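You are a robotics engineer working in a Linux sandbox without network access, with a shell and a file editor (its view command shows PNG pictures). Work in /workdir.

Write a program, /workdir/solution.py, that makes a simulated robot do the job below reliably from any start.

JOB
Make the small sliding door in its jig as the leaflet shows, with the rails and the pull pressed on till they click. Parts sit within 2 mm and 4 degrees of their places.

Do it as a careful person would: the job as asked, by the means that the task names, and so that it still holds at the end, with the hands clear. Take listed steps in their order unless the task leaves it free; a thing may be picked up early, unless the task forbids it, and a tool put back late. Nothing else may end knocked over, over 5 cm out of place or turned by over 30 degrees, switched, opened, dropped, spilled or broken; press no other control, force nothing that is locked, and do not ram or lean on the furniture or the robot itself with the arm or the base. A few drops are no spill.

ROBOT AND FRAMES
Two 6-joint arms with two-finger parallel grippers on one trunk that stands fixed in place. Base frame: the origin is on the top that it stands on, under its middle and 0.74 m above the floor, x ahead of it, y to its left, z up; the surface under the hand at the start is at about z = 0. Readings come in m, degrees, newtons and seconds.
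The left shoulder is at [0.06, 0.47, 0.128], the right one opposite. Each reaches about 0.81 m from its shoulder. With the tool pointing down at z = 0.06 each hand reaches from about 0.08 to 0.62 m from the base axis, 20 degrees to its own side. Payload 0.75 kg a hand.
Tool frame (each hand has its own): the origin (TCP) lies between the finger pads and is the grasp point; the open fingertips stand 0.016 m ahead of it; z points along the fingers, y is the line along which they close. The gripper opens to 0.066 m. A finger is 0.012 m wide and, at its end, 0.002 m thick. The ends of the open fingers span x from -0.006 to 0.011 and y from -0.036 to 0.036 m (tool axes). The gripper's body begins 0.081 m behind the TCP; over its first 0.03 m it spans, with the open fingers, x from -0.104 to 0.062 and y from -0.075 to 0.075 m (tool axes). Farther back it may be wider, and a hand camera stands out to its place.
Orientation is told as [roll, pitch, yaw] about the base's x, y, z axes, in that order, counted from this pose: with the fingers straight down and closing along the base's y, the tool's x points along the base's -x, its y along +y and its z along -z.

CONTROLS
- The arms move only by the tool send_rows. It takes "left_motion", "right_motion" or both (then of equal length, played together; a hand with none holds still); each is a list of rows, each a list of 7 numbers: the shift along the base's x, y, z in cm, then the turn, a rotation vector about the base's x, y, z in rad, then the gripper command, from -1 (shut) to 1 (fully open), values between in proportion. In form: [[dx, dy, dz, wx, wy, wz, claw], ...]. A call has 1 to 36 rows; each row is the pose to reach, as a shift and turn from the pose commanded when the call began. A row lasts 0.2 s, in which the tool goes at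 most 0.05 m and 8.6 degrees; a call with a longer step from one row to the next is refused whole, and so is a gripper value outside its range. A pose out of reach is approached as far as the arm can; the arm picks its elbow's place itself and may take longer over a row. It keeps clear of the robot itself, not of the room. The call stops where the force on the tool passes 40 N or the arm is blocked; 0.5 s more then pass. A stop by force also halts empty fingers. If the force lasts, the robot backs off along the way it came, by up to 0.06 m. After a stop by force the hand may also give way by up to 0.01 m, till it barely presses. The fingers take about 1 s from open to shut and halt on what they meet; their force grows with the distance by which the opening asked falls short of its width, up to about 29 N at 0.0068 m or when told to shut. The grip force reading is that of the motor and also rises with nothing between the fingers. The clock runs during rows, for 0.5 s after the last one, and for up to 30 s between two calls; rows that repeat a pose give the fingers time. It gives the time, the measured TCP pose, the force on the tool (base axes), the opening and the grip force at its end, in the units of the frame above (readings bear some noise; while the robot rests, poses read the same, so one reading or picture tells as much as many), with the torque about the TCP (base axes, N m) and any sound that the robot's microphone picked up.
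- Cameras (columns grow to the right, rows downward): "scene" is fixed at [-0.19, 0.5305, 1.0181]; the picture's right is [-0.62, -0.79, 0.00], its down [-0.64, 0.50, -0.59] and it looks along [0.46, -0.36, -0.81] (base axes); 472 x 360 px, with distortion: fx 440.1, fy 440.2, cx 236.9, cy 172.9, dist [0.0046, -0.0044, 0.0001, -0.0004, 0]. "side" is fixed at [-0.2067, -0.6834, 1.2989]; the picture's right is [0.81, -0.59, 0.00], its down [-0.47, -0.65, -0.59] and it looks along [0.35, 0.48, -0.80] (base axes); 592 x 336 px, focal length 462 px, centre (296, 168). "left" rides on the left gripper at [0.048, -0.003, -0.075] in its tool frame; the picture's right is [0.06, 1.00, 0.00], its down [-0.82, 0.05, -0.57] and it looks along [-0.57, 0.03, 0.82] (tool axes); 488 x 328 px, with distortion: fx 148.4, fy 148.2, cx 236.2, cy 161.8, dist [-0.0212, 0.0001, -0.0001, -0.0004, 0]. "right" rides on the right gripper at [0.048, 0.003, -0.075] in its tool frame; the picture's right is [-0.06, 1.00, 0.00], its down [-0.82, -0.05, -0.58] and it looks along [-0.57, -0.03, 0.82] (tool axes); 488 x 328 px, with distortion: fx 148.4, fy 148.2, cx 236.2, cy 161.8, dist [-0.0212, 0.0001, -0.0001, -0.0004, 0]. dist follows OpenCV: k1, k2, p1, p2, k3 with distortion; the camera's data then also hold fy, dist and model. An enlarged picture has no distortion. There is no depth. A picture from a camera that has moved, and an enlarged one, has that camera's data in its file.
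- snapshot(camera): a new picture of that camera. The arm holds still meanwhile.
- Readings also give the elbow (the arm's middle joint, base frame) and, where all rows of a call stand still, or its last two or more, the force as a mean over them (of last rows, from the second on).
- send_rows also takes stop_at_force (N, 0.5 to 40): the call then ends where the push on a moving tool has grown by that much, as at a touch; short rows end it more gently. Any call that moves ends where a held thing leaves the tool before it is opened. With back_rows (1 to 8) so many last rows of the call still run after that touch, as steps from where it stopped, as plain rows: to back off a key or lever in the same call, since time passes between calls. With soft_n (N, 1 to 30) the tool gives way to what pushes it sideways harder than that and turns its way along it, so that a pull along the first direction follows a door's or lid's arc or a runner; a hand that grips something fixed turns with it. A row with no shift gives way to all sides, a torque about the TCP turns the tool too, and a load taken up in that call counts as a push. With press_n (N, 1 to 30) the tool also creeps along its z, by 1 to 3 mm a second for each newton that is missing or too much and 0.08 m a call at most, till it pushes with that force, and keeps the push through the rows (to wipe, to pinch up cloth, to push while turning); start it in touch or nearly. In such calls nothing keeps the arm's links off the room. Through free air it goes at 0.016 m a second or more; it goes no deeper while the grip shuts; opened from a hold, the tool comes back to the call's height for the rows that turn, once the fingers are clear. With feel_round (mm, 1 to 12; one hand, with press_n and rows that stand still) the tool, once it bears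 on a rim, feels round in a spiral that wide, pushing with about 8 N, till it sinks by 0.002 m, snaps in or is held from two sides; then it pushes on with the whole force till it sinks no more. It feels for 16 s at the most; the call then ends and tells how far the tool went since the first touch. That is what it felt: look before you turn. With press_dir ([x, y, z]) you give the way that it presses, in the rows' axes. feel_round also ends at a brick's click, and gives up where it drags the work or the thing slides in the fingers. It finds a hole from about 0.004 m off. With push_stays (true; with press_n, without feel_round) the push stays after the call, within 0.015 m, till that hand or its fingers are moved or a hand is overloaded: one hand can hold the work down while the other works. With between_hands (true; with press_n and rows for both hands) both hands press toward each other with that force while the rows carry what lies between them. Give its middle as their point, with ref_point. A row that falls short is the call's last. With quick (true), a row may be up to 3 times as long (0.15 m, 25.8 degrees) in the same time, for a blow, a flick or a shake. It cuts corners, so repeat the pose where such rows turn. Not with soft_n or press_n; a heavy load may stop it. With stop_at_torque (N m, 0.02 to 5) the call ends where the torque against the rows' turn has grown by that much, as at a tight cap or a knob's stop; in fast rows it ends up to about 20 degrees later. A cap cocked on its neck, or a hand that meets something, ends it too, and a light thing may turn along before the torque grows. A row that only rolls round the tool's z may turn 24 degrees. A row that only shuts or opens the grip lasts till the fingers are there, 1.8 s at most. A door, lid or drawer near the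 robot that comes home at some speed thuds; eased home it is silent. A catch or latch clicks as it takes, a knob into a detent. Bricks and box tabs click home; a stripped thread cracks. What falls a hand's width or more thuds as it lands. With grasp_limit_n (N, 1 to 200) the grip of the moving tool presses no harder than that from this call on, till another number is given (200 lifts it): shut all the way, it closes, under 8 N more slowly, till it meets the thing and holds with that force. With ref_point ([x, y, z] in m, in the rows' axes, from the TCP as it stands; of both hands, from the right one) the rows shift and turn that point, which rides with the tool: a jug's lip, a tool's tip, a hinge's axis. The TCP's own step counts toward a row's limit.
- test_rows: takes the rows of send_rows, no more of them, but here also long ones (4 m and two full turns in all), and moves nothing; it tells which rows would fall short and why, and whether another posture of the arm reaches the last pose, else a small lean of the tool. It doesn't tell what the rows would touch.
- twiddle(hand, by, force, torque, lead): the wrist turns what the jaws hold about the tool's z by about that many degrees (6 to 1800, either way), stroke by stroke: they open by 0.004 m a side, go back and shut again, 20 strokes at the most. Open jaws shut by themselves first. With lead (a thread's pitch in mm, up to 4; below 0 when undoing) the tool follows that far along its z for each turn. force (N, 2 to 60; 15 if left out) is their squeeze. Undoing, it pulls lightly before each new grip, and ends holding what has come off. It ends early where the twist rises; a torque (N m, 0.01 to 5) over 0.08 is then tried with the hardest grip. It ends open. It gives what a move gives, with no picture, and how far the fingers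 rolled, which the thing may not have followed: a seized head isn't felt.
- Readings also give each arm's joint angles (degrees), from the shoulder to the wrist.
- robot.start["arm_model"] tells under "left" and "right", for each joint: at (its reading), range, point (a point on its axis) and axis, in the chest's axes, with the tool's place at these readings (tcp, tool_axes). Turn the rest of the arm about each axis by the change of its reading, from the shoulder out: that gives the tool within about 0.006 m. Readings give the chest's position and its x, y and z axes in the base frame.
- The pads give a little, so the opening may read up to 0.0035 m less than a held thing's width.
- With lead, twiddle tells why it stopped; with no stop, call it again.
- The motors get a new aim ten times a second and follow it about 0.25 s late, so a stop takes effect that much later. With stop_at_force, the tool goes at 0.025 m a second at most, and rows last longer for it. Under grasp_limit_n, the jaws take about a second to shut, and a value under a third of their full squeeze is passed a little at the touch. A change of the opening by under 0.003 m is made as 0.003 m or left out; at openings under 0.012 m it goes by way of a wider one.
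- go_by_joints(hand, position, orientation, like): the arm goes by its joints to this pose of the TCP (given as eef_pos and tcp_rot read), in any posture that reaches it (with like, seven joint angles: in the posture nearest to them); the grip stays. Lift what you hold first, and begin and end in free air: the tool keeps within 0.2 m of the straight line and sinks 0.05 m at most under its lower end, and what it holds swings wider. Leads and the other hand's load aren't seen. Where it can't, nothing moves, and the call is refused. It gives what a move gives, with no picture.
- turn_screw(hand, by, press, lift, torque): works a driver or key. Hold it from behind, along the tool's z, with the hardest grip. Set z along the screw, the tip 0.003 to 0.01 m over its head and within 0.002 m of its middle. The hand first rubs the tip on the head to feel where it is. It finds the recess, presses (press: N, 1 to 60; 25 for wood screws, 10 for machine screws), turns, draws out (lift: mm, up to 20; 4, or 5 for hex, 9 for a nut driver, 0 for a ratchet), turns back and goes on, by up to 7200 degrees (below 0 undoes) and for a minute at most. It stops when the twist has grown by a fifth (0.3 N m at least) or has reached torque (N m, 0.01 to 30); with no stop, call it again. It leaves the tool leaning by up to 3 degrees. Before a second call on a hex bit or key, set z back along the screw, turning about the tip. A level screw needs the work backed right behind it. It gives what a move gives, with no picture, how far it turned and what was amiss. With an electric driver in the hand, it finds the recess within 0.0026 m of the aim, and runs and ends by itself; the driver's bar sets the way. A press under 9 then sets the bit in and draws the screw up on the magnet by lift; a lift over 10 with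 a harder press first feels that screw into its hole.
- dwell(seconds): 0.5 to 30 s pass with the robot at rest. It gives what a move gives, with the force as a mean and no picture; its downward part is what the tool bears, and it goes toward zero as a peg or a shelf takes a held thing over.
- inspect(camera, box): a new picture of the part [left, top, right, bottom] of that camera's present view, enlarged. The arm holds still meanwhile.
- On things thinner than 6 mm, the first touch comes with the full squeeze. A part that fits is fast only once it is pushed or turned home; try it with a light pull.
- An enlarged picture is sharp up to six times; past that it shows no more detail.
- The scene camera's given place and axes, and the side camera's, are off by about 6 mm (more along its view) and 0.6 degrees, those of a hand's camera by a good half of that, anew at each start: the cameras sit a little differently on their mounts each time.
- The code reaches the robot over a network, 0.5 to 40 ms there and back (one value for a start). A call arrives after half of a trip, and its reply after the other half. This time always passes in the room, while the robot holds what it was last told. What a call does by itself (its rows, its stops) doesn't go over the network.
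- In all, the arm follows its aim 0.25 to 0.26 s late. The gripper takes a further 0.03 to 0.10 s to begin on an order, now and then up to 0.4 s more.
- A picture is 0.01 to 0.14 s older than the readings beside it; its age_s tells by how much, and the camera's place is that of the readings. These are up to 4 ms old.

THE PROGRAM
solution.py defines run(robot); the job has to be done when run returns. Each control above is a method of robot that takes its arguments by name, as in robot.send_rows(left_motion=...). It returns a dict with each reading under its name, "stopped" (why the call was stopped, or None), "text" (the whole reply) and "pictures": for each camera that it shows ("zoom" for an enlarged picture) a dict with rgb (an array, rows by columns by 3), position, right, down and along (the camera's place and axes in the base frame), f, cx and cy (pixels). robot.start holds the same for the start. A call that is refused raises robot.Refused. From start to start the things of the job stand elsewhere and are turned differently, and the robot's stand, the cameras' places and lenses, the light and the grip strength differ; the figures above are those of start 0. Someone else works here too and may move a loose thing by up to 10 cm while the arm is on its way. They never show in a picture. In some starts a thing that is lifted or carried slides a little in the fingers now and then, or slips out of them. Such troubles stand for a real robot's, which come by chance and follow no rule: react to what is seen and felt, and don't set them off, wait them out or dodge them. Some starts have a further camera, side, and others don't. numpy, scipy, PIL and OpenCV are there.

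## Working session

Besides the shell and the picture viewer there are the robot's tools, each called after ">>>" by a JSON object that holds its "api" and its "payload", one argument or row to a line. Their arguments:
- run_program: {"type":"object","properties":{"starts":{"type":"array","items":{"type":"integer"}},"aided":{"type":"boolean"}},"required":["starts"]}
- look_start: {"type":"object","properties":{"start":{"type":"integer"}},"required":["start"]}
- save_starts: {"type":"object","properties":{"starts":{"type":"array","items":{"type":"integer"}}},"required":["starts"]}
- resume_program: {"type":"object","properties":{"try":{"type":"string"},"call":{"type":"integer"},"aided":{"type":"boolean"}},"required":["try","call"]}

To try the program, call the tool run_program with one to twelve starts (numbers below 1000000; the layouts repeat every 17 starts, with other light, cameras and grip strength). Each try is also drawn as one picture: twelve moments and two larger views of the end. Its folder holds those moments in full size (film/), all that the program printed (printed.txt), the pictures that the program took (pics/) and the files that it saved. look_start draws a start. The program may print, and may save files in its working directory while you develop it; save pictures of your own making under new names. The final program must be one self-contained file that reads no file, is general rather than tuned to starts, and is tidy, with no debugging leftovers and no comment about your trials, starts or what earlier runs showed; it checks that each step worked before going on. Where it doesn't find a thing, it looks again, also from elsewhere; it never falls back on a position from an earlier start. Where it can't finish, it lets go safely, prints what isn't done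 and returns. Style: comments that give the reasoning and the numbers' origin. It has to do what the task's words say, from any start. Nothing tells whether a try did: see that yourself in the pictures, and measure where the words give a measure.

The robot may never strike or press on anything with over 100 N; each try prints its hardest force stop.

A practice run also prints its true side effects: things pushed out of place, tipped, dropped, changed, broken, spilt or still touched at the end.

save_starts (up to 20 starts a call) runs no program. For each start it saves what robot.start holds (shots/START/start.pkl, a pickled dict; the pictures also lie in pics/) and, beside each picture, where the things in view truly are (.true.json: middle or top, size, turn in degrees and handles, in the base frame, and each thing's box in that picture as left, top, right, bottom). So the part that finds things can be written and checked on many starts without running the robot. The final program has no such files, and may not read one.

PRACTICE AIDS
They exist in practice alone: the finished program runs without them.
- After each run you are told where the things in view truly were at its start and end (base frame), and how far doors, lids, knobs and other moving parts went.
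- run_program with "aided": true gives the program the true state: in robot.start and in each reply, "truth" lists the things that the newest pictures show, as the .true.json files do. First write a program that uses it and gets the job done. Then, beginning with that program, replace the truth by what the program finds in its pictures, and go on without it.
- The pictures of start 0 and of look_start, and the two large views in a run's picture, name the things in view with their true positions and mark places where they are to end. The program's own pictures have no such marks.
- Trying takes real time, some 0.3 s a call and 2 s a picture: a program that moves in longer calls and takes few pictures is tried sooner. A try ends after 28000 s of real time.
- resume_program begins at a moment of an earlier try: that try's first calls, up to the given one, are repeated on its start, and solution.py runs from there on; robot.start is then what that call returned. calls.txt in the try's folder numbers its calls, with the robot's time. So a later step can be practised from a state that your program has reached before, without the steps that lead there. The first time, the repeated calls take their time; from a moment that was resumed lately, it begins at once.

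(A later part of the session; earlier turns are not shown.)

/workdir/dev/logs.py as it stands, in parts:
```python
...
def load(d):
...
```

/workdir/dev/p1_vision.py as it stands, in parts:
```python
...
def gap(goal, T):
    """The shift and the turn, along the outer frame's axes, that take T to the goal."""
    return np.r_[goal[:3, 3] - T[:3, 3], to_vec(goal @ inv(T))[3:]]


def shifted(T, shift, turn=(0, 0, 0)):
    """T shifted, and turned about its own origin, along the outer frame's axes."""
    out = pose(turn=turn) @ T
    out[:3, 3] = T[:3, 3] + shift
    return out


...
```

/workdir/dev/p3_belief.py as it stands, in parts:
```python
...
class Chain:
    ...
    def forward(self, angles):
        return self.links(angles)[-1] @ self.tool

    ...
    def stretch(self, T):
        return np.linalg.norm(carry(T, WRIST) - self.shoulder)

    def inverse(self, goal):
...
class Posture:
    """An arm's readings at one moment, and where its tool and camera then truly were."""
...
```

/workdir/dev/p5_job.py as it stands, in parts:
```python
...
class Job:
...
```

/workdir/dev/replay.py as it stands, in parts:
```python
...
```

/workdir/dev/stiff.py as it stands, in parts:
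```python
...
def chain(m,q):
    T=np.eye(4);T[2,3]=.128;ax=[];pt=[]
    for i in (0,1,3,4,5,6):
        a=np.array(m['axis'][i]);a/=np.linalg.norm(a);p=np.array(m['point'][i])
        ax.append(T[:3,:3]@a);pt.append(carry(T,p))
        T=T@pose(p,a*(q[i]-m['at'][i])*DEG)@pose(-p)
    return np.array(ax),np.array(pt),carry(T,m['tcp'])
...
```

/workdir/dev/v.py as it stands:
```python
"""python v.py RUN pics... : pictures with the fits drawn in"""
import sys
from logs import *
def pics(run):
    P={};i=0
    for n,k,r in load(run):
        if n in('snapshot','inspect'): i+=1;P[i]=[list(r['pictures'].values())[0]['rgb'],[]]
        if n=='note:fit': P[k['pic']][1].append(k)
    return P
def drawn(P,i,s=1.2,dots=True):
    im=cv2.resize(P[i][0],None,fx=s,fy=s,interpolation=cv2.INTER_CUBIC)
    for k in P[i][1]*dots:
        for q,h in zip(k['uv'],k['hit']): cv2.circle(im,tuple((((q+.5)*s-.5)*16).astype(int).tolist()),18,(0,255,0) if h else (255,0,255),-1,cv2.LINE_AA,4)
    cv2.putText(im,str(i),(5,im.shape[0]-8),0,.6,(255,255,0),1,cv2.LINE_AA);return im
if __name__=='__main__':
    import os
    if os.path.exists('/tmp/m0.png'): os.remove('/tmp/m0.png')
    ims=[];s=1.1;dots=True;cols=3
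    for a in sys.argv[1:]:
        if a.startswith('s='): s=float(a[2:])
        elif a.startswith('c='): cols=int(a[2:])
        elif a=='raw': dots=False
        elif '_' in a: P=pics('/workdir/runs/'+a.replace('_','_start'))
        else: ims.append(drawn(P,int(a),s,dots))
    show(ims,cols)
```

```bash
        if arm.clicks == clicks and self.off(part, goal)[2] > (0.008 if part.kind is PULL else 0.0035):
            arm.ease()
            arm.send([arm.aim] * 3, press_n=12, feel_round=5, press_dir=[0, 0, -1])
            note('felt', d=self.off(part, goal) * U, push=arm.now.push, clicks=arm.clicks)  #DEV
        if arm.clicks == clicks and part.kind is not PULL:
            arm.sink(depth, part.held, 22)
        if arm.clicks == clicks:
            self.sight(arm, part)
            if self.off(part, goal)[2] > (0.009 if part.kind is PULL else 0.0045):
                raise Trouble(f"the {part.kind.name} won't go down into its place")

    def release(self, arm):
        arm.load = None
        arm.ease()
        arm.grip(min(FULL_OPENING, arm.now.opening + 0.014))
        arm.rise()
        arm.grip(FULL_OPENING)
        self.belief.loosen("door", spread([0.5, 0.5, 0], [0, 0, 0.15]))

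    def touch(self, point, yaw):
        """Sets shut fingertips on a point of the door, with the arm that does it most easily."""
        tips = pose(TIP)
        options = [(arm, inv(self.door) @ hand_pose(carry(self.door, point), yaw_of(self.door) + yaw + turn))
                   for arm in self.arms for turn in (0, np.pi)]
        arm, tool = min(options, key=lambda o: self.strain(o[0], self.door @ o[1], 0.54)
                        + 0.1 * abs(o[0].chain.roll(self.door @ o[1])) + 0.5 * o[0].parked)
        self.use(arm)
        arm.travel(self.door @ raised(tool, 0.04))
        if not self.see_door(arm, [arm.picture()]):
            raise Trouble("the door can't be made out")
        arm.grip(0)
        if not arm.steer(arm.over(self.door @ tool @ tips, 0.012), tips):
            raise Trouble("the fingertips can't get over the door")
        arm.align(self.door @ tool @ tips, tips, 0, MM)
        arm.sink(point[2] - 0.01, tips)
        return arm

    def press(self, part, goal):
        clicks = sum(arm.clicks for arm in self.arms)
        arm = self.touch(carry(goal, (0, 0, part.kind.size[2] + 0.002)), yaw_of(goal) * bool(part.kind.period))
        if sum(arm.clicks for arm in self.arms) == clicks:
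            arm.sink(0, pose(TIP), 34)
        note('pressed', at=carry(inv(self.door @ goal) @ arm.tool, TIP) * 1000, push=arm.now.push)  #DEV
        self.withdraw(arm)
        if sum(arm.clicks for arm in self.arms) == clicks:
            raise Trouble(f"the {part.kind.name} didn't click")

    def withdraw(self, arm):
        arm.ease()
        arm.dip(-0.015)
        arm.rise()
        self.release(arm)

    def settle(self, part, place):
        """Slides a strip with the fingertips till it lies flat in the recess, along its own wall."""
        kind, outward = part.kind, -part.kind.notch_side
        for _ in range(6):
            off = carry(inv(self.door @ place) @ part.pose, corners(kind)) - corners(kind)
            note('settle', off=off * 1000)  #DEV
            ends = off.reshape(2, 2, 3).mean(1)
            if off[:, 2].max() < 2 * MM and np.abs(ends[:, :2]).max() < 1.3 * MM and min(ends[:, 1] * outward) > -0.4 * MM:
                return
            ways = (0, 0.5 * MM * outward) - ends[:, :2]
            worse = np.abs(ways[:, 1]).argmax()
            x, way = (0.16 * worse - 0.08, ways[worse]) if np.ptp(ways[:, 1]) > 2 * MM else (0, ways.mean(0))
            arm = self.touch(carry(place, (x, 0, kind.size[2] + 0.002)), 0)
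            arm.drag(self.door[:3, :2] @ way * (1 + 1.5 * MM / np.linalg.norm(way)))
            heading = heading_of(arm.tool)
            self.withdraw(arm)
            part.rest(part.pose, spread([3, 3, 2], [3, 1.5, 1]))
            self.review(arm, part, heading)
        raise Trouble(f"the {kind.name} won't lie flat in the recess")

    def nearly_at(self, part, places):
        for place in places:
            off = inv(self.door @ place) @ part.pose
            turn = wrap(yaw_of(off), part.kind.period) if part.kind.period else 0
            if np.linalg.norm(off[:2, 3]) + abs(turn) * part.kind.size[0] < (0.008 if isinstance(part.kind, Strip) else 0.002):
                return place
        return None

    def install(self, kind, places):
        part = self.locate(kind, places)
        for _ in range(4):
            place = self.nearly_at(part, places)
            if place is not None:
                (self.settle if isinstance(kind, Strip) else self.press)(part, place)
                return inv(self.door) @ part.pose if isinstance(kind, Strip) else place
            plans = (plan for plan in self.plans(kind, part.pose, places)[:60] if plan.cost < 60)
            plan = next((plan for plan in plans if plan.arm.allows(part.pose @ plan.grip)), None)
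            if plan is None:
                raise Trouble(f"the {kind.name} lies out of reach")
            note('plan', kind=kind.name, cost=plan.cost, arm=plan.arm.side, at=to_vec(part.pose) * U, grip=to_vec(plan.grip @ DOWN) * U, goal=to_vec(plan.goal)[[0, 1, 5]] * U[[0, 1, 5]], direct=plan.direct)  #DEV
            self.pick(part, plan.arm, plan.grip)
            if self.put(part, plan):
                return plan.goal
            self.review(plan.arm, part, heading_of(plan.arm.tool))
        raise Trouble(f"the {kind.name} doesn't stay where it is put")

    def let_go(self):
        for arm in self.arms:
            arm.ease()
            if arm.load:
                try:
                    arm.travel(raised(self.origin, 0.025))
                    arm.steer(self.origin, within=4 * MM)
                except Trouble:
                    if arm.load:
                        arm.sink(0, pose(TIP))
            if not arm.parked:
                self.release(arm)

    def assemble(self, kind, places):
        for self.setbacks in range(8):
            try:
                if self.setbacks or self.table is None:
                    self.survey()
                place = self.install(kind, places)
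            except Trouble as trouble:
                print(f"{kind.name}: {trouble}")
                note('TROUBLE', why=trouble)  #DEV
                self.let_go()
            else:
                note('DONE', kind=kind.name)  #DEV
                self.fitted.append((kind, place))
                return [other for other in places if np.linalg.norm((other - place)[:2, 3]) > 0.01]
        raise Trouble(f"giving up on the {kind.name}")


def run(robot):
    job = Job(robot)
    try:
        for kind, places in STEPS:
            while places:
                places = job.assemble(kind, places)
    except Trouble as trouble:
        print(trouble)
    for arm in job.arms:
        arm.park()
E
python - <<'E'
from ed import *
sub('p4_arm.py','''    def dip(self, depth):''','''    def drag(self, shift):
        """Draws the tool along what it touches, pushing with 5 to 10 N."""
        start, length = self.tool[:3, 3], np.linalg.norm(shift)
        for _ in range(10 + int(length / MM)):
            note('drag', went=(self.tool[:3, 3] - start) * 1000, want=shift * 1000, push=self.now.push)  #DEV
            if (self.tool[:3, 3] - start) @ shift > length ** 2:
                return
            lift = np.clip(self.now.push - 7.5, -3, 3) * 0.5 * MM
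            self.nudge([*shift[:2] / length * 1.5 * MM, lift, 0, 0, 0])

    def dip(self, depth):''')
sub('p2_shapes.py',"        total, weights = 0.0, 1e-9\n","        self.taken, total, weights = [], 0.0, 1e-9\n")
sub('rec2.py',"class _Rec:","""def keep_map(t):
    np.save(f"map{_S['call']}.npy", t.colours.astype(np.float16))
class _Rec:""")
E
cat > replay.py <<'E'
"""replays the recorded replies of a run to the present code (good as long as the calls match)"""
import os,sys,types,pickle
from logs import *
def module():
    os.makedirs('/tmp/rp',exist_ok=True);cwd=os.getcwd();os.chdir('/tmp/rp')
    m=types.ModuleType('sol');exec(compile(open('/workdir/solution.py').read(),'/workdir/solution.py','exec'),m.__dict__);return m
class End(Exception): pass
class Robot:
    class Refused(Exception): pass
    def __init__(s,run,stop=None):
        s.L=[x for x in load('/workdir/runs/'+run.replace('_','_start')) if not x[0].startswith('note')];s.start=s.L[0][2];s.i=0;s.stop=stop
    def __getattr__(s,name):
        def call(**kw):
            s.i+=1
            if s.i>=len(s.L) or s.L[s.i][0]!=name or (s.stop and s.i>s.stop): raise End(f'call {s.i} {name}')
            return s.L[s.i][2]
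        return call
E
bash build.sh; OMP_NUM_THREADS=1 python - <<'E'
from replay import *
import time
m=module();ims=[]
for run in ('012_0','012_2','012_7','010_11'):
    t=time.time();j=m.Job(m._Rec(Robot(run)))
    m.Arm.risk=lambda s,r:0
    j.survey();print(run,[m.to_vec(T)*m.U for T in j.obstacles.leaflets],m.to_vec(j.door)*m.U,round(time.time()-t,1))
    im=np.clip(np.moveaxis(j.table.colours,0,-1)*150,0,255).astype(np.uint8).copy()
    for T in j.obstacles.leaflets:
        p=((m.carry(T,[(0,-.21,0),(0,.21,0)])[:,:2]-j.table.LOW)/.003).astype(int);cv2.line(im,tuple(p[0].tolist()),tuple(p[1].tolist()),(0,255,0),1)
    ims+=[np.hstack([im,np.dstack([(j.table.paper[:,140:]*255).astype(np.uint8)]*3)])]
t=time.time();T=j.table.parts(m.PULL,[])[0][1];j.plans(m.PULL,T,m.STEPS[4][1]);print(time.time()-t)
show(ims,4)
E
```

```text
1398 ../solution.py
012_0 [array([483.0,  78.0,   0.0,   0.0,   0.0,  -3.0])] [284.4  16.5   0.0   0.0   0.0  89.3] 2.0
012_2 [array([513.0,  90.0,   0.0,   0.0,   0.0,   0.0])] [283.9 -28.8   0.0   0.0   0.0  89.8] 2.1
012_7 [array([504.0,  57.0,   0.0,   0.0,   0.0,   6.0])] [281.9  70.6   0.0   0.0   0.0  90.0] 1.9
010_11 [array([522.0,  -3.0,   0.0,   0.0,   0.0,   0.0])] [283.1 -31.8   0.0   0.0   0.0  89.9] 1.6
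0.06955361366271973
```

View /tmp/m0.png

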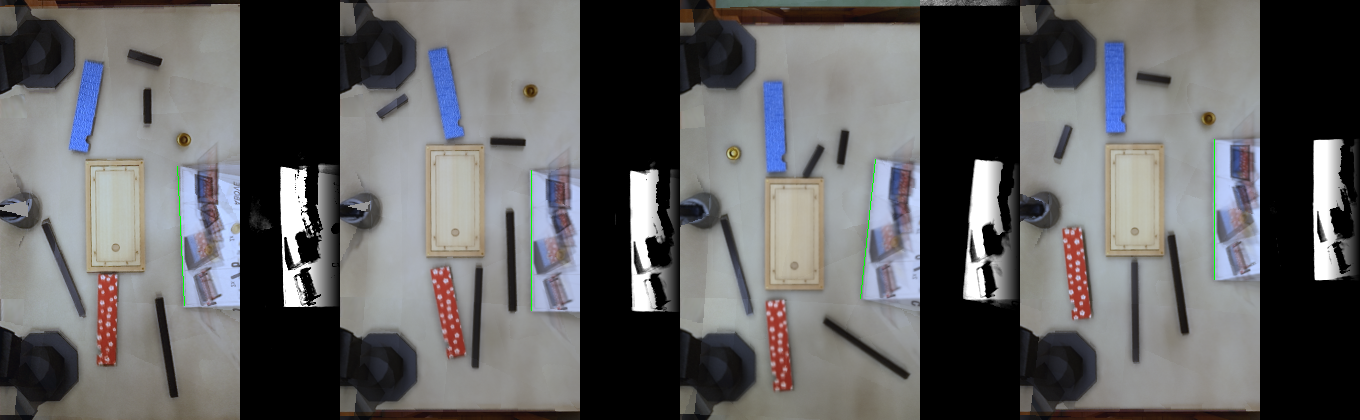

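>>> {"api": "run_program", "payload": {
  "starts": [7,2,0,11]
}}

```text
start 7: the program ran to its end; ended at 451 s after 453 calls; force stops 0; side effects: none; picture: runs/013_start7/film.png
truly, at the start (base frame, m): red blossom strip middle [0.235, 0.401, 0.018], turned -95.0 degrees; blue wave strip middle [0.222, -0.251, 0.018], turned -92.0 degrees; long black rail middle [0.107, 0.168, 0.006], turned 74.0 degrees; short black rail middle [0.339, -0.147, 0.006], turned -151.0 degrees; long black rail middle [0.499, 0.413, 0.006], turned -146.0 degrees; short black rail middle [0.429, -0.189, 0.006], turned 9.0 degrees; brass pull middle [0.096, -0.171, 0.007], turned 68.0 degrees
truly, at the end (base frame, m): red blossom strip middle [0.235, 0.401, 0.018], turned -95.0 degrees; blue wave strip middle [0.19, -0.178, 0.012], turned -84.0 degrees; long black rail middle [0.107, 0.168, 0.006], turned 74.0 degrees; short black rail middle [0.339, -0.147, 0.006], turned -151.0 degrees; long black rail middle [0.499, 0.413, 0.006], turned -146.0 degrees; short black rail middle [0.429, -0.189, 0.006], turned 9.0 degrees; brass pull middle [0.096, -0.171, 0.007], turned 68.0 degrees; strip rest middle [0.235, 0.401, 0.008], turned -97.0 degrees; strip rest middle [0.222, -0.251, 0.008], turned -91.0 degrees
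blue strip: the blue strip isn't in the fingers as it should be
blue strip: the blue strip isn't in the fingers as it should be
blue strip: the blue strip slipped out of the fingers
blue strip: no blue strip was found within reach
blue strip: the robot refused send_rows: row 1 steps farther than a row can; nothing moved
the robot refused send_rows: row 1 steps farther than a row can; nothing moved

start 2: the program ran to its end; ended at 1341 s after 1505 calls; force stops 0; side effects: none; picture: runs/013_start2/film.png
truly, at the start (base frame, m): red blossom strip middle [0.259, 0.303, 0.018], turned -101.0 degrees; blue wave strip middle [0.255, -0.351, 0.018], turned -101.0 degrees; long black rail middle [0.453, 0.151, 0.006], turned 88.0 degrees; short black rail middle [0.443, -0.205, 0.006], turned -88.0 degrees; long black rail middle [0.348, 0.321, 0.006], turned -87.0 degrees; short black rail middle [0.092, -0.316, 0.006], turned -124.0 degrees; brass pull middle [0.509, -0.358, 0.007], turned 72.0 degrees; sliding door core middle [0.281, -0.03, 0.015], turned -90.0 degrees; strip rest middle [0.259, 0.303, 0.008], turned -102.0 degrees; door leaflet middle [0.609, 0.09, 0.133], turned -91.0 degrees; strip rest middle [0.255, -0.351, 0.008], turned -100.0 degrees
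truly, at the end (base frame, m): red blossom strip middle [0.311, -0.03, 0.016], turned -90.0 degrees; blue wave strip middle [0.253, -0.03, 0.016], turned -90.0 degrees; long black rail middle [0.22, -0.03, 0.024], turned 90.0 degrees; short black rail middle [0.282, -0.17, 0.024], turned -90.0 degrees; long black rail middle [0.344, -0.03, 0.024], turned -90.0 degrees; short black rail middle [0.282, 0.11, 0.024], turned -91.0 degrees; brass pull middle [0.282, 0.065, 0.015], turned 127.0 degrees; strip rest middle [0.255, -0.351, 0.008], turned -100.0 degrees; strip rest middle [0.259, 0.303, 0.008], turned -102.0 degrees
red strip: no red strip was found within reach
red strip: no red strip was found within reach
red strip: the red strip has moved
red strip: no red strip was found within reach
red strip: no red strip was found within reach
red strip: the red strip isn't where it was seen
red strip: no red strip was found within reach
pull: the pull slipped out of the fingers

start 0: the program ran to its end; ended at 1922 s after 2181 calls; force stops 0; side effects: none; picture: runs/013_start0/film.png
truly, at the start (base frame, m): red blossom strip middle [0.253, 0.328, 0.018], turned -88.0 degrees; blue wave strip middle [0.198, -0.308, 0.018], turned -79.0 degrees; long black rail middle [0.123, 0.178, 0.006], turned 68.0 degrees; short black rail middle [0.384, -0.308, 0.006], turned -180.0 degrees; long black rail middle [0.433, 0.416, 0.006], turned 82.0 degrees; short black rail middle [0.377, -0.455, 0.006], turned 107.0 degrees; brass pull middle [0.49, -0.205, 0.007], turned -133.0 degrees; strip rest middle [0.198, -0.308, 0.008], turned -78.0 degrees
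truly, at the end (base frame, m): red blossom strip middle [0.311, 0.019, 0.016], turned -90.0 degrees; blue wave strip middle [0.253, 0.019, 0.016], turned -90.0 degrees; long black rail middle [0.123, 0.178, 0.006], turned 68.0 degrees; short black rail middle [0.384, -0.308, 0.006], turned -180.0 degrees; long black rail middle [0.433, 0.416, 0.006], turned 82.0 degrees; short black rail middle [0.377, -0.455, 0.006], turned 107.0 degrees; brass pull middle [0.49, -0.205, 0.007], turned -133.0 degrees; strip rest middle [0.253, 0.328, 0.008], turned -90.0 degrees; strip rest middle [0.198, -0.308, 0.008], turned -78.0 degrees
red strip: the red strip won't lie flat in the recess
red strip: the red strip won't lie flat in the recess
red strip: no red strip was found within reach
red strip: the red strip isn't where it was seen
red strip: no red strip was found within reach
red strip: the red strip won't lie flat in the recess
red strip: the red strip won't lie flat in the recess
red strip: the red strip won't lie flat in the recess
giving up on the red strip

start 11: the program ran to its end; ended at 176 s after 149 calls; force stops 0; side effects: none; picture: runs/013_start11/film.png
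truly, at the start (base frame, m): red blossom strip middle [0.109, 0.189, 0.018], turned -96.0 degrees; blue wave strip middle [0.222, -0.366, 0.018], turned -91.0 degrees; long black rail middle [0.282, 0.307, 0.006], turned -91.0 degrees; short black rail middle [0.34, -0.395, 0.006], turned -81.0 degrees; long black rail middle [0.414, 0.223, 0.006], turned -98.0 degrees; short black rail middle [0.062, -0.203, 0.006], turned -161.0 degrees; brass pull middle [0.502, -0.273, 0.007], turned 37.0 degrees; sliding door core middle [0.281, -0.03, 0.015], turned -90.0 degrees; door leaflet middle [0.62, 0.001, 0.133], turned -90.0 degrees; strip rest middle [0.222, -0.366, 0.008], turned -89.0 degrees
truly, at the end (base frame, m): red blossom strip middle [0.109, 0.189, 0.018], turned -96.0 degrees; blue wave strip middle [0.187, -0.373, 0.012], turned -88.0 degrees; long black rail middle [0.282, 0.307, 0.006], turned -91.0 degrees; short black rail middle [0.34, -0.395, 0.006], turned -81.0 degrees; long black rail middle [0.414, 0.223, 0.006], turned -98.0 degrees; short black rail middle [0.062, -0.203, 0.006], turned -161.0 degrees; brass pull middle [0.502, -0.273, 0.007], turned 37.0 degrees; strip rest middle [0.222, -0.366, 0.008], turned -89.0 degrees
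blue strip: the blue strip slipped out of the fingers
blue strip: the robot refused send_rows: row 1 steps farther than a row can; nothing moved
the robot refused send_rows: row 1 steps farther than a row can; nothing moved
```

```bash
cd /workdir; D=' steer | fit .*good=True| test | sink | align | drag | route | leaflet '; for s in 7 11; do echo == $s; N=34 W=175 ./L 013_$s "$D"; done
```

```text
== 7
c26 p14 seen kind=blue strip at=[99.1 225.0 -252.0 90.0]/[31.1 546.0 -9.0 102.0]
c31 p17 notch hues=-0.2175/0.6024
c32 p17 plan kind=blue strip cost=0.7596 arm=right at=[222.9 -249.6 16.0 -0.0 0.0 87.7] grip=[-12.3 0.0 13.0 0.0 0.0 0.0] goal=[0.0 28.2 0.0] direct=True
c59 p23 gripped w=0.055 miss=[0.5 -0.2 -0.5 -0.0 -0.0 -0.2]
c62 p26 held d=[0.0 -0.1 -0.1 -0.1 -0.1 -0.2]
c66 p29 held d=[-0.1 -0.1 0.1 -0.1 -0.4 -0.2]
c116 p38 fit what=where good=False share=0.4336/0.4336 d=[-0.3 -0.0 0.2 -0.2 -1.7 0.2] found={end:2/13 side:60/130}
c116 p38 TROUBLE why=the blue strip isn't in the fingers as it should be
c156 p48 seen kind=blue strip at=[99.9 219.0 -213.0 93.0]/[28.8 543.0 -9.0 102.0]
c161 p51 notch hues=-0.2665/0.5831
c169 p57 lies kind=blue strip at=[-280.9 60.8 17.6 -0.1 -0.3 0.9]
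c170 p57 plan kind=blue strip cost=0.6867 arm=right at=[220.2 -211.0 17.6 0.2 -0.3 91.0] grip=[-12.3 0.0 13.0 0.0 0.0 0.0] goal=[0.0 28.2 0.0] direct=True
c200 p63 gripped w=0.055 miss=[-1.0 -0.7 -0.5 -0.2 0.2 -0.6]
c203 p66 held d=[-0.5 -0.2 0.1 0.1 0.2 -0.7]
c207 p69 held d=[-0.7 -0.2 0.4 0.1 -0.5 -0.7]
c257 p78 fit what=where good=False share=0.07692/0.07692 d=[-0.2 0.0 0.4 0.0 -0.8 0.1] found={end:1/13 side:10/130}
c257 p78 TROUBLE why=the blue strip isn't in the fingers as it should be
c307 p88 seen kind=blue strip at=[99.6 213.0 -168.0 96.0]/[30.3 543.0 -9.0 102.0]
c312 p91 notch hues=-0.3346/0.5598
c320 p97 lies kind=blue strip at=[-239.1 66.2 16.6 -0.1 -4.1 4.6]
c321 p97 plan kind=blue strip cost=0.8694 arm=right at=[214.5 -169.1 16.6 3.2 -3.3 94.8] grip=[-12.3 0.0 13.0 0.0 0.0 0.0] goal=[0.0 28.2 0.0] direct=True
c352 p103 gripped w=0.055 miss=[0.3 -0.5 -0.0 0.0 -0.1 -0.2]
c355 p106 held d=[0.2 -0.1 0.4 0.2 -0.1 -0.3]
c356 p106 TEXT text=stopped in row 6 (right hand): the held thing left the tool; the commanded pose is now the measured one
c356 p106 TROUBLE why=the blue strip slipped out of the fingers
c379 p116 seen kind=blue strip at=[98.5 186.0 -177.0 96.0]/[30.7 543.0 -9.0 102.0]
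c384 p119 fit what=where good=False share=0.3529/0.3529 d=[0.1 -8.2 -4.3 -19.9 -0.8 -0.2] found={end:19/25 side:23/94}
c384 p119 TROUBLE why=no blue strip was found within reach
c407 p129 seen kind=blue strip at=[98.6 186.0 -177.0 96.0]/[31.4 543.0 -9.0 102.0]
c412 p132 notch hues=-0.365/0.5597
c420 p138 lies kind=blue strip at=[-245.9 89.0 11.6 -21.7 -1.1 5.7]
c421 p138 plan kind=blue strip cost=1.197 arm=right at=[191.4 -176.1 11.6 -16.4 -18.1 94.6] grip=[-27.3 0.0 13.0 0.0 0.0 0.0] goal=[0.0 28.2 0.0] direct=True
c450 p144 REFUSED why=row 1 steps farther than a row can; nothing moved
c450 p144 TROUBLE why=the robot refused send_rows: row 1 steps farther than a row can; nothing moved
== 11
c26 p14 seen kind=blue strip at=[99.4 225.0 -372.0 90.0]/[44.4 555.0 -72.0 96.0]
c32 p17 notch hues=-0.3044/0.5023
c33 p17 plan kind=blue strip cost=0.09842 arm=right at=[223.6 -368.5 16.0 -0.0 -0.0 88.9] grip=[2.7 0.0 13.0 0.0 0.0 0.0] goal=[0.0 28.2 0.0] direct=True
c63 p23 gripped w=0.0552 miss=[0.3 -0.8 -0.6 -0.3 -0.1 -0.1]
c66 p26 held d=[0.3 -0.1 -0.4 -0.2 0.2 -0.3]
c70 p29 fit what=where good=False share=0.5547/0.7007 d=[2.8 0.0 -2.6 0.1 2.1 0.1] found={end:13/13 side:83/124}
c70 p29 held d=[3.1 -0.1 -2.9 -0.1 2.3 -0.2]
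c71 p29 TEXT text=stopped in row 1 (right hand): the held thing left the tool; the commanded pose is now the measured one
c71 p29 TROUBLE why=the blue strip slipped out of the fingers
c94 p39 seen kind=blue strip at=[98.5 186.0 -378.0 93.0]/[43.3 555.0 -72.0 96.0]
c100 p42 notch hues=-0.4198/0.4916
c110 p48 lies kind=blue strip at=[-343.9 92.7 11.0 -21.2 -0.2 1.8]
c111 p48 plan kind=blue strip cost=1.292 arm=right at=[189.4 -375.7 11.0 -16.6 -16.8 90.5] grip=[21.7 0.0 13.1 0.0 15.0 0.0] goal=[0.0 28.2 0.0] direct=True
c118 p51 TEXT text=right hand out of reach, approached as far as the arm can: row 5 (row 5: the arm would meet the robot's body; short by 0.005 m and 0.0 degrees)
c119 p51 TEXT text=right hand out of reach, approached as far as the arm can: row 1 (row 1: the arm would meet the robot's body; short by 0.004 m and 0.0 degrees)
c124 p54 TEXT text=right hand out of reach, approached as far as the arm can: row 1 (row 1: the arm would meet the robot's body; short by 0.004 m and 1.0 degrees)
c145 p54 REFUSED why=row 1 steps farther than a row can; nothing moved
c145 p54 TROUBLE why=the robot refused send_rows: row 1 steps farther than a row can; nothing moved
c146 p54 REFUSED why=row 1 steps farther than a row can; nothing moved
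c147 p54 TEXT text=right hand out of reach, approached as far as the arm can: row 2 (row 2: the arm would meet the robot's body; short by 0.014 m and 2.0 degrees)
c149 p54 end cpu=5.442
```

```bash
cd /workdir; D=' test '; K='^c(6[6-9]|7[0-9]|8[0-9]|9[0-9]|10[0-9]|11[0-6]) ' N=60 W=135 ./L 013_7 "$D" | awk 'NR<=12 || NR%3==0'; echo; K='^c(12[5-9]|13[0-9]|14[0-4]) ' W=135 ./L 013_11 "$D" | awk 'NR%2==0'; cd dev; OMP_NUM_THREADS=1 python v.py 013_7 36 37 77 013_11 27 28 42 s=0.8
```

```text
c66 p29 fit what=where good=True share=1/1 d=[-0.1 0.0 0.2 -0.0 -0.3 -0.0] found={end:13/13 side:128/128}
c66 p29 held d=[-0.1 -0.1 0.1 -0.1 -0.4 -0.2]
c71 p32 fit what=where good=True share=1/1 d=[-0.1 -0.0 -0.0 0.1 0.0 -0.0] found={end:13/13 side:128/128}
c71 p32 fit what=door_at good=True share=0.9724/0.9724 d=[0.8 0.3 1.8 -0.0 -0.1 -0.0] found={core:42/45 jig:99/100}
c71 p32 steer miss=[4.0 16.4 -20.6 1.6 -0.6 0.1] push=-0.4295 lag=[0.6 -1.3 -1.5 -0.2 0.0 -0.1]
c72 p32 steer miss=[2.9 13.5 -16.7 1.2 -0.4 0.1] push=-1.683 lag=[-1.2 -1.3 -2.4 -0.4 0.1 -0.1]
c73 p32 steer miss=[1.4 9.4 -14.3 0.6 -0.2 0.1] push=-1.839 lag=[-1.7 -0.2 -1.9 -0.3 0.1 -0.1]
c74 p32 steer miss=[0.5 7.0 -11.2 0.5 -0.1 0.1] push=-1.588 lag=[-1.9 -0.8 -1.9 -0.4 0.1 -0.2]
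c75 p32 steer miss=[-0.6 3.3 -8.6 0.2 -0.0 -0.3] push=-3.077 lag=[-1.1 -0.1 -1.6 -0.4 0.0 0.2]
c76 p32 steer miss=[-1.4 2.2 -4.9 0.3 -0.0 -0.2] push=-2.266 lag=[0.1 -1.3 -2.3 -0.6 0.0 0.2]
c77 p32 steer miss=[-0.5 1.1 -2.8 0.3 -0.1 -0.2] push=-1.267 lag=[0.2 -1.8 -1.9 -0.7 0.1 0.4]
c78 p32 steer miss=[-0.4 -1.8 -0.3 -0.3 0.1 0.4] push=0.3959 lag=[0.2 0.3 -3.2 -0.1 -0.1 -0.1]
c80 p32 sink left=-4.945 at=[250.1 66.7 23.0 0.6 -1.5 90.3] F=[6.0 16.6 -1.2] push=1.476 clicks=0
c83 p35 align aside=[2.7 3.7 -0.6] turns=[-3.4 -11.7 3.3] miss=[2.6 3.5 -0.9 -1.0 0.6 -0.3]
c86 p35 align aside=[9.3 7.5 -4.9] turns=[-17.2 -27.0 25.2] miss=[8.6 5.4 -12.1 -5.4 3.0 -2.1]
c89 p35 align aside=[11.0 18.7 -5.4] turns=[-12.8 -57.5 28.8] miss=[10.1 15.9 -14.0 -6.8 4.9 -2.3]
c92 p35 align aside=[11.1 27.6 -4.9] turns=[-6.9 -81.1 28.8] miss=[9.9 24.2 -14.7 -8.0 6.7 -2.1]
c95 p35 align aside=[10.8 35.1 -4.6] turns=[-0.6 -101.2 28.0] miss=[9.5 31.2 -16.3 -9.1 7.6 -2.0]
c98 p35 align aside=[10.2 44.9 -3.0] turns=[11.0 -127.8 18.0] miss=[8.6 40.3 -17.0 -10.8 8.0 -1.3]
c101 p35 align aside=[8.9 47.1 0.9] turns=[19.4 -133.4 -4.5] miss=[7.2 42.3 -16.6 -12.2 7.5 0.4]
c104 p35 align aside=[7.3 47.1 4.7] turns=[28.5 -132.3 -28.5] miss=[5.5 42.4 -15.7 -13.2 6.4 2.0]
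c107 p35 align aside=[6.0 46.9 6.2] turns=[37.2 -130.4 -43.1] miss=[4.2 42.3 -13.9 -13.9 5.4 2.7]
c110 p35 align aside=[4.8 46.2 6.8] turns=[44.6 -127.8 -52.5] miss=[3.3 42.2 -7.5 -15.3 5.2 2.9]
c116 p38 fit what=where good=False share=0.4336/0.4336 d=[-0.3 -0.0 0.2 -0.2 -1.7 0.2] found={end:2/13 side:60/130}

c126 p54 steer miss=[-5.9 13.8 -35.0 1.6 3.4 -3.5] push=-0.7229 lag=[-0.8 -2.8 -1.2 -0.3 -0.2 -0.1]
c128 p54 steer miss=[0.2 8.9 -27.7 0.6 1.4 -1.5] push=-2.417 lag=[-2.3 -3.9 -2.5 -0.4 -0.1 -0.0]
c130 p54 steer miss=[0.2 3.1 -22.8 0.4 0.5 0.1] push=-1.909 lag=[-2.7 -4.1 -1.4 -0.4 -0.1 -0.2]
c132 p54 steer miss=[0.3 -1.4 -18.2 -0.1 0.2 0.1] push=-0.5976 lag=[-3.1 -1.9 -0.1 -0.1 -0.1 -0.3]
c134 p54 steer miss=[-0.3 -0.2 -13.4 -0.3 0.1 -0.1] push=0.9116 lag=[-2.0 -0.3 1.1 0.4 -0.2 -0.1]
c136 p54 steer miss=[-0.0 0.7 -7.7 -0.2 -0.1 0.1] push=1.398 lag=[-1.8 -0.9 1.4 0.4 -0.1 -0.3]
c138 p54 steer miss=[0.1 -0.0 -2.2 -0.2 -0.2 0.3] push=0.8679 lag=[-1.9 -0.7 1.4 0.6 0.2 -0.6]
c140 p54 steer miss=[-0.1 0.3 0.1 0.4 -0.1 -0.1] push=0.3215 lag=[-1.3 -1.2 0.6 -0.1 0.1 -0.4]
c141 p54 steer miss=[-0.6 -0.5 -14.0 -0.2 0.2 0.2] push=1.358 lag=[-0.7 -0.6 1.7 0.4 -0.2 -0.6]
c143 p54 steer miss=[0.9 0.3 -6.7 -0.1 0.0 -0.1] push=1.773 lag=[-1.5 -1.0 0.4 0.4 -0.1 -0.4]
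```

View /tmp/m0.png

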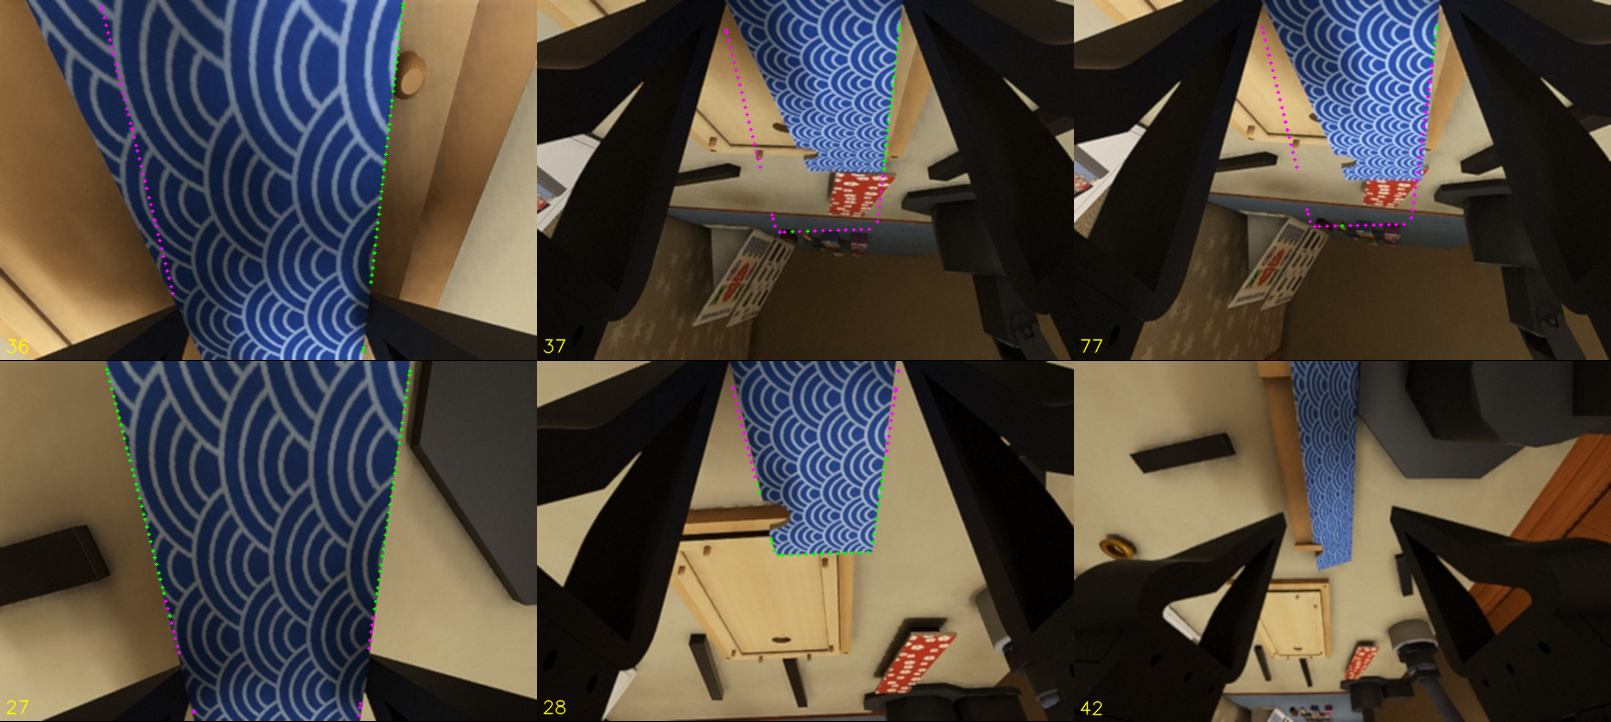

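```bash
cd /workdir; D=' steer | fit .*good=True| test | sink | align | route | leaflet | notch | held '; K='lies|settle|drag|TROUBLE|hover|touch|down|fit' N=44 W=150 ./L 013_0 "$D" | awk '!/ drag /||++n%4==0'; echo; K='lies|settle|TROUBLE|fit|plan|seen|DONE' N=30 W=170 ./L 013_2 "$D"
cd dev; OMP_NUM_THREADS=1 python - <<'E'
from replay import *
m=module();r=Robot('013_7');j=m.Job(r);a=j.arms[0];p=m.Posture('right',a.chain,r.L[78][2])
for d in (0,.003,.006):
    T=m.shifted(p.read,(0,d,.003));print(round(a.chain.stretch(T),4),m.gap(T,a.chain.forward(a.chain.inverse(T)))*m.U)
print(p.angles*57.3)
E
```

```text
c105 p41 hover d=[0.6 -0.5 1.7 0.1 -0.7 -0.0]
c108 p41 touch d=[-1.3 0.7 -1.1 0.5 -0.1 0.1] push=-0.3686
c108 p41 down d=[-1.3 1.3 7.1 0.5 -0.1 0.1] push=-0.3686 clicks=0
c119 p47 lies kind=blue strip at=[0.5 27.7 14.7 1.1 0.3 -0.2]
c119 p47 settle off=[0.4 -0.0 0.9 0.6 -0.1 2.0 0.4 -1.0 -0.5 0.6 -1.0 0.6]
c150 p48 drag went=[-0.1 -0.0 -0.0] want=[-2.4 -1.1 0.0] push=8.465
c154 p48 drag went=[-2.2 -2.7 0.0] want=[-2.4 -1.1 0.0] push=8.885
c170 p54 lies kind=blue strip at=[-0.6 28.7 14.1 0.5 -0.0 -0.0]
c170 p54 settle off=[-0.6 0.6 -0.2 -0.6 0.6 0.3 -0.6 0.5 -0.2 -0.6 0.5 0.3]
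c242 p78 hover d=[-0.6 -0.5 4.6 -0.1 0.6 -0.0]
c248 p78 touch d=[1.7 -0.5 -1.9 0.2 -0.4 0.1] push=0.06687
c248 p78 down d=[1.7 -1.1 6.9 0.2 -0.4 0.1] push=0.06687 clicks=0
c259 p84 lies kind=red strip at=[1.9 -30.5 16.7 -3.3 0.3 -0.3]
c259 p84 settle off=[1.8 -1.6 4.9 2.0 -1.7 1.7 1.7 -2.9 3.6 2.0 -3.0 0.4]
c287 p85 drag went=[0.2 -0.0 -0.0] want=[-2.9 -2.9 0.0] push=9.223
c291 p85 drag went=[0.2 -0.8 -0.1] want=[-2.9 -2.9 0.0] push=8.262
c295 p85 drag went=[0.2 -0.9 -0.1] want=[-2.9 -2.9 0.0] push=7.967
c312 p91 fit what=where good=False share=0.7156/0.8364 d=[1.5 -1.7 -2.4 -1.5 -2.1 0.0] found={end:13/25 side:79/85}
c312 p91 lies kind=red strip at=[1.5 -28.8 17.9 0.3 -0.7 -0.1]
c312 p91 settle off=[1.5 -0.3 2.2 1.6 -0.3 2.5 1.5 -0.9 5.4 1.6 -0.9 5.7]
c340 p92 drag went=[-0.0 -0.0 0.1] want=[-0.2 -3.0 0.0] push=6.8
c344 p92 drag went=[1.3 -3.4 -0.1] want=[-0.2 -3.0 0.0] push=7.878
c360 p98 fit what=where good=False share=0.4/0.8036 d=[1.7 -1.2 -1.6 0.5 1.2 -0.2] found={end:14/25 side:76/87}

c26 p14 seen kind=blue strip at=[99.1 255.0 -354.0 81.0]/[36.8 546.0 27.0 93.0]
c33 p17 plan kind=blue strip cost=0.08124 arm=right at=[255.9 -350.1 16.0 -0.1 0.0 78.6] grip=[2.7 0.0 13.0 0.0 0.0 0.0] goal=[0.0 28.2 0.0] direct=True
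c115 p44 lies kind=blue strip at=[2.5 27.6 16.9 0.9 -0.3 0.0]
c115 p44 settle off=[2.5 -0.6 1.7 2.5 -0.6 2.6 2.5 -0.6 3.2 2.5 -0.6 4.1]
c160 p51 lies kind=blue strip at=[-0.6 27.9 13.9 0.2 -0.0 -0.0]
c160 p51 settle off=[-0.6 -0.3 -0.3 -0.6 -0.3 -0.1 -0.6 -0.4 -0.1 -0.6 -0.4 0.1]
c160 p51 DONE kind=blue strip
c160 p51 seen kind=red strip at=[86.7 267.0 309.0 78.0]
c165 p54 TROUBLE why=no red strip was found within reach
c189 p64 seen kind=red strip at=[85.9 267.0 309.0 78.0]
c193 p67 fit what=where good=False share=0.4609/0.7455 d=[-7.3 3.0 -0.3 0.3 -0.1 0.8] found={end:14/24 side:68/86}
c201 p73 fit what=where good=False share=0.4872/0.4872 d=[-0.3 0.3 -0.3 -0.3 0.3 0.1] found={end:15/25 side:42/92}
c201 p73 TROUBLE why=no red strip was found within reach
c225 p83 seen kind=red strip at=[85.6 270.0 309.0 78.0]
c237 p92 fit what=where good=False share=0.5462/0.8067 d=[-1.4 -4.9 6.0 -0.3 -2.6 0.5] found={end:17/26 side:79/93}
c237 p92 lies kind=red strip at=[330.6 17.6 28.7 6.6 -0.2 -10.7]
c238 p92 plan kind=red strip cost=0.6326 arm=left at=[267.4 300.6 28.7 5.2 4.9 79.0] grip=[-2.7 0.0 13.0 0.0 0.0 180.0] goal=[0.0 -28.2 0.0] direct=True
c246 p98 fit what=where good=False share=0.4599/0.4599 d=[-0.3 -0.4 0.4 -0.3 0.1 0.1] found={end:11/11 side:52/126}
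c246 p98 TROUBLE why=the red strip has moved
c270 p108 seen kind=red strip at=[86.6 267.0 309.0 78.0]
c282 p117 fit what=where good=False share=0.5135/0.5135 d=[-0.3 0.1 -0.1 -0.1 0.2 -0.1] found={end:15/25 side:42/86}
c282 p117 TROUBLE why=no red strip was found within reach
c306 p127 seen kind=red strip at=[86.0 267.0 309.0 78.0]
c310 p130 fit what=where good=False share=0.4298/0.6102 d=[6.5 4.1 -2.5 0.3 2.5 1.2] found={end:9/25 side:63/93}
c314 p133 fit what=where good=False share=0.5/0.5 d=[-0.5 0.5 0.5 0.7 0.1 0.5] found={end:8/26 side:54/98}
c314 p133 TROUBLE why=no red strip was found within reach
c338 p143 seen kind=red strip at=[86.5 270.0 309.0 78.0]
c350 p152 lies kind=red strip at=[334.2 22.0 16.7 0.0 0.2 -11.0]
c351 p152 plan kind=red strip cost=0.977 arm=left at=[263.3 304.1 16.7 -0.1 0.2 78.8] grip=[1.5 -0.0 14.5 23.5 -0.0 178.5] goal=[0.0 -28.2 0.0] direct=True
c456 p185 fit what=where good=False share=0.5254/0.5254 d=[-1.0 -0.5 5.2 -4.2 -0.5 1.3] found={end:11/26 side:51/92}
0.5776 [ 3.7 10.4  2.5 -0.0 -0.0 -0.1]
0.5803 [ 4.0 11.2  2.7 -0.0 -0.0 -0.1]
0.5831 [ 4.3 12.0  2.8 -0.0 -0.0 -0.1]
[ 70.7  49.3  46.7  -2.3  83.6 -22.7]
```

```bash
cd /workdir/dev; python - <<'E'
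import pickle,numpy as np
np.set_printoptions(linewidth=200,suppress=True)
for s in (0,2,7,11):
    d=pickle.load(open(f'/workdir/shots/{s}/start.pkl','rb'))
    for side in('left','right'):
        a=d['arm_model'][side];print(s,side,np.round(a['at']).astype(int),[('-' if min(x)<-.7 else '')+'xyz'[np.abs(x).argmax()] for x in np.array(a['axis'])],np.round(d[side+'_eef_pos'],2))
E
OMP_NUM_THREADS=1 python v.py 013_2 52 71 96 013_0 82 89 90 s=0.8
```

```text
0 left [ 23 -16   0  86   0 110  23] ['-z', 'y', 'x', 'y', '-x', 'y', 'z'] [0.3  0.37 0.33]
0 right [ 0 -4  0 99  0 85  0] ['z', 'y', 'x', 'y', 'x', 'y', '-z'] [ 0.4  -0.47  0.2 ]
2 left [ 38  -3   0  82   0 102  38] ['-z', 'y', 'x', 'y', '-x', 'y', 'z'] [0.32 0.27 0.29]
2 right [ 55  36   0  40   0 106  55] ['z', '-x', 'x', '-x', 'y', '-x', '-z'] [ 0.35 -0.05  0.21]
7 left [ 10  -6   0  87   0 101  10] ['-z', 'y', 'x', 'y', '-x', 'y', 'z'] [0.37 0.42 0.28]
7 right [ 0 -4  0 99  0 85  0] ['z', 'y', 'x', 'y', 'x', 'y', '-z'] [ 0.4  -0.47  0.2 ]
11 left [39  2  0 86  0 93 39] ['-z', 'y', 'x', 'y', '-x', 'y', 'z'] [0.34 0.24 0.24]
11 right [ 56  43   0  27   0 111  56] ['z', '-x', 'x', '-x', 'y', '-x', '-z'] [ 0.35 -0.03  0.21]
```

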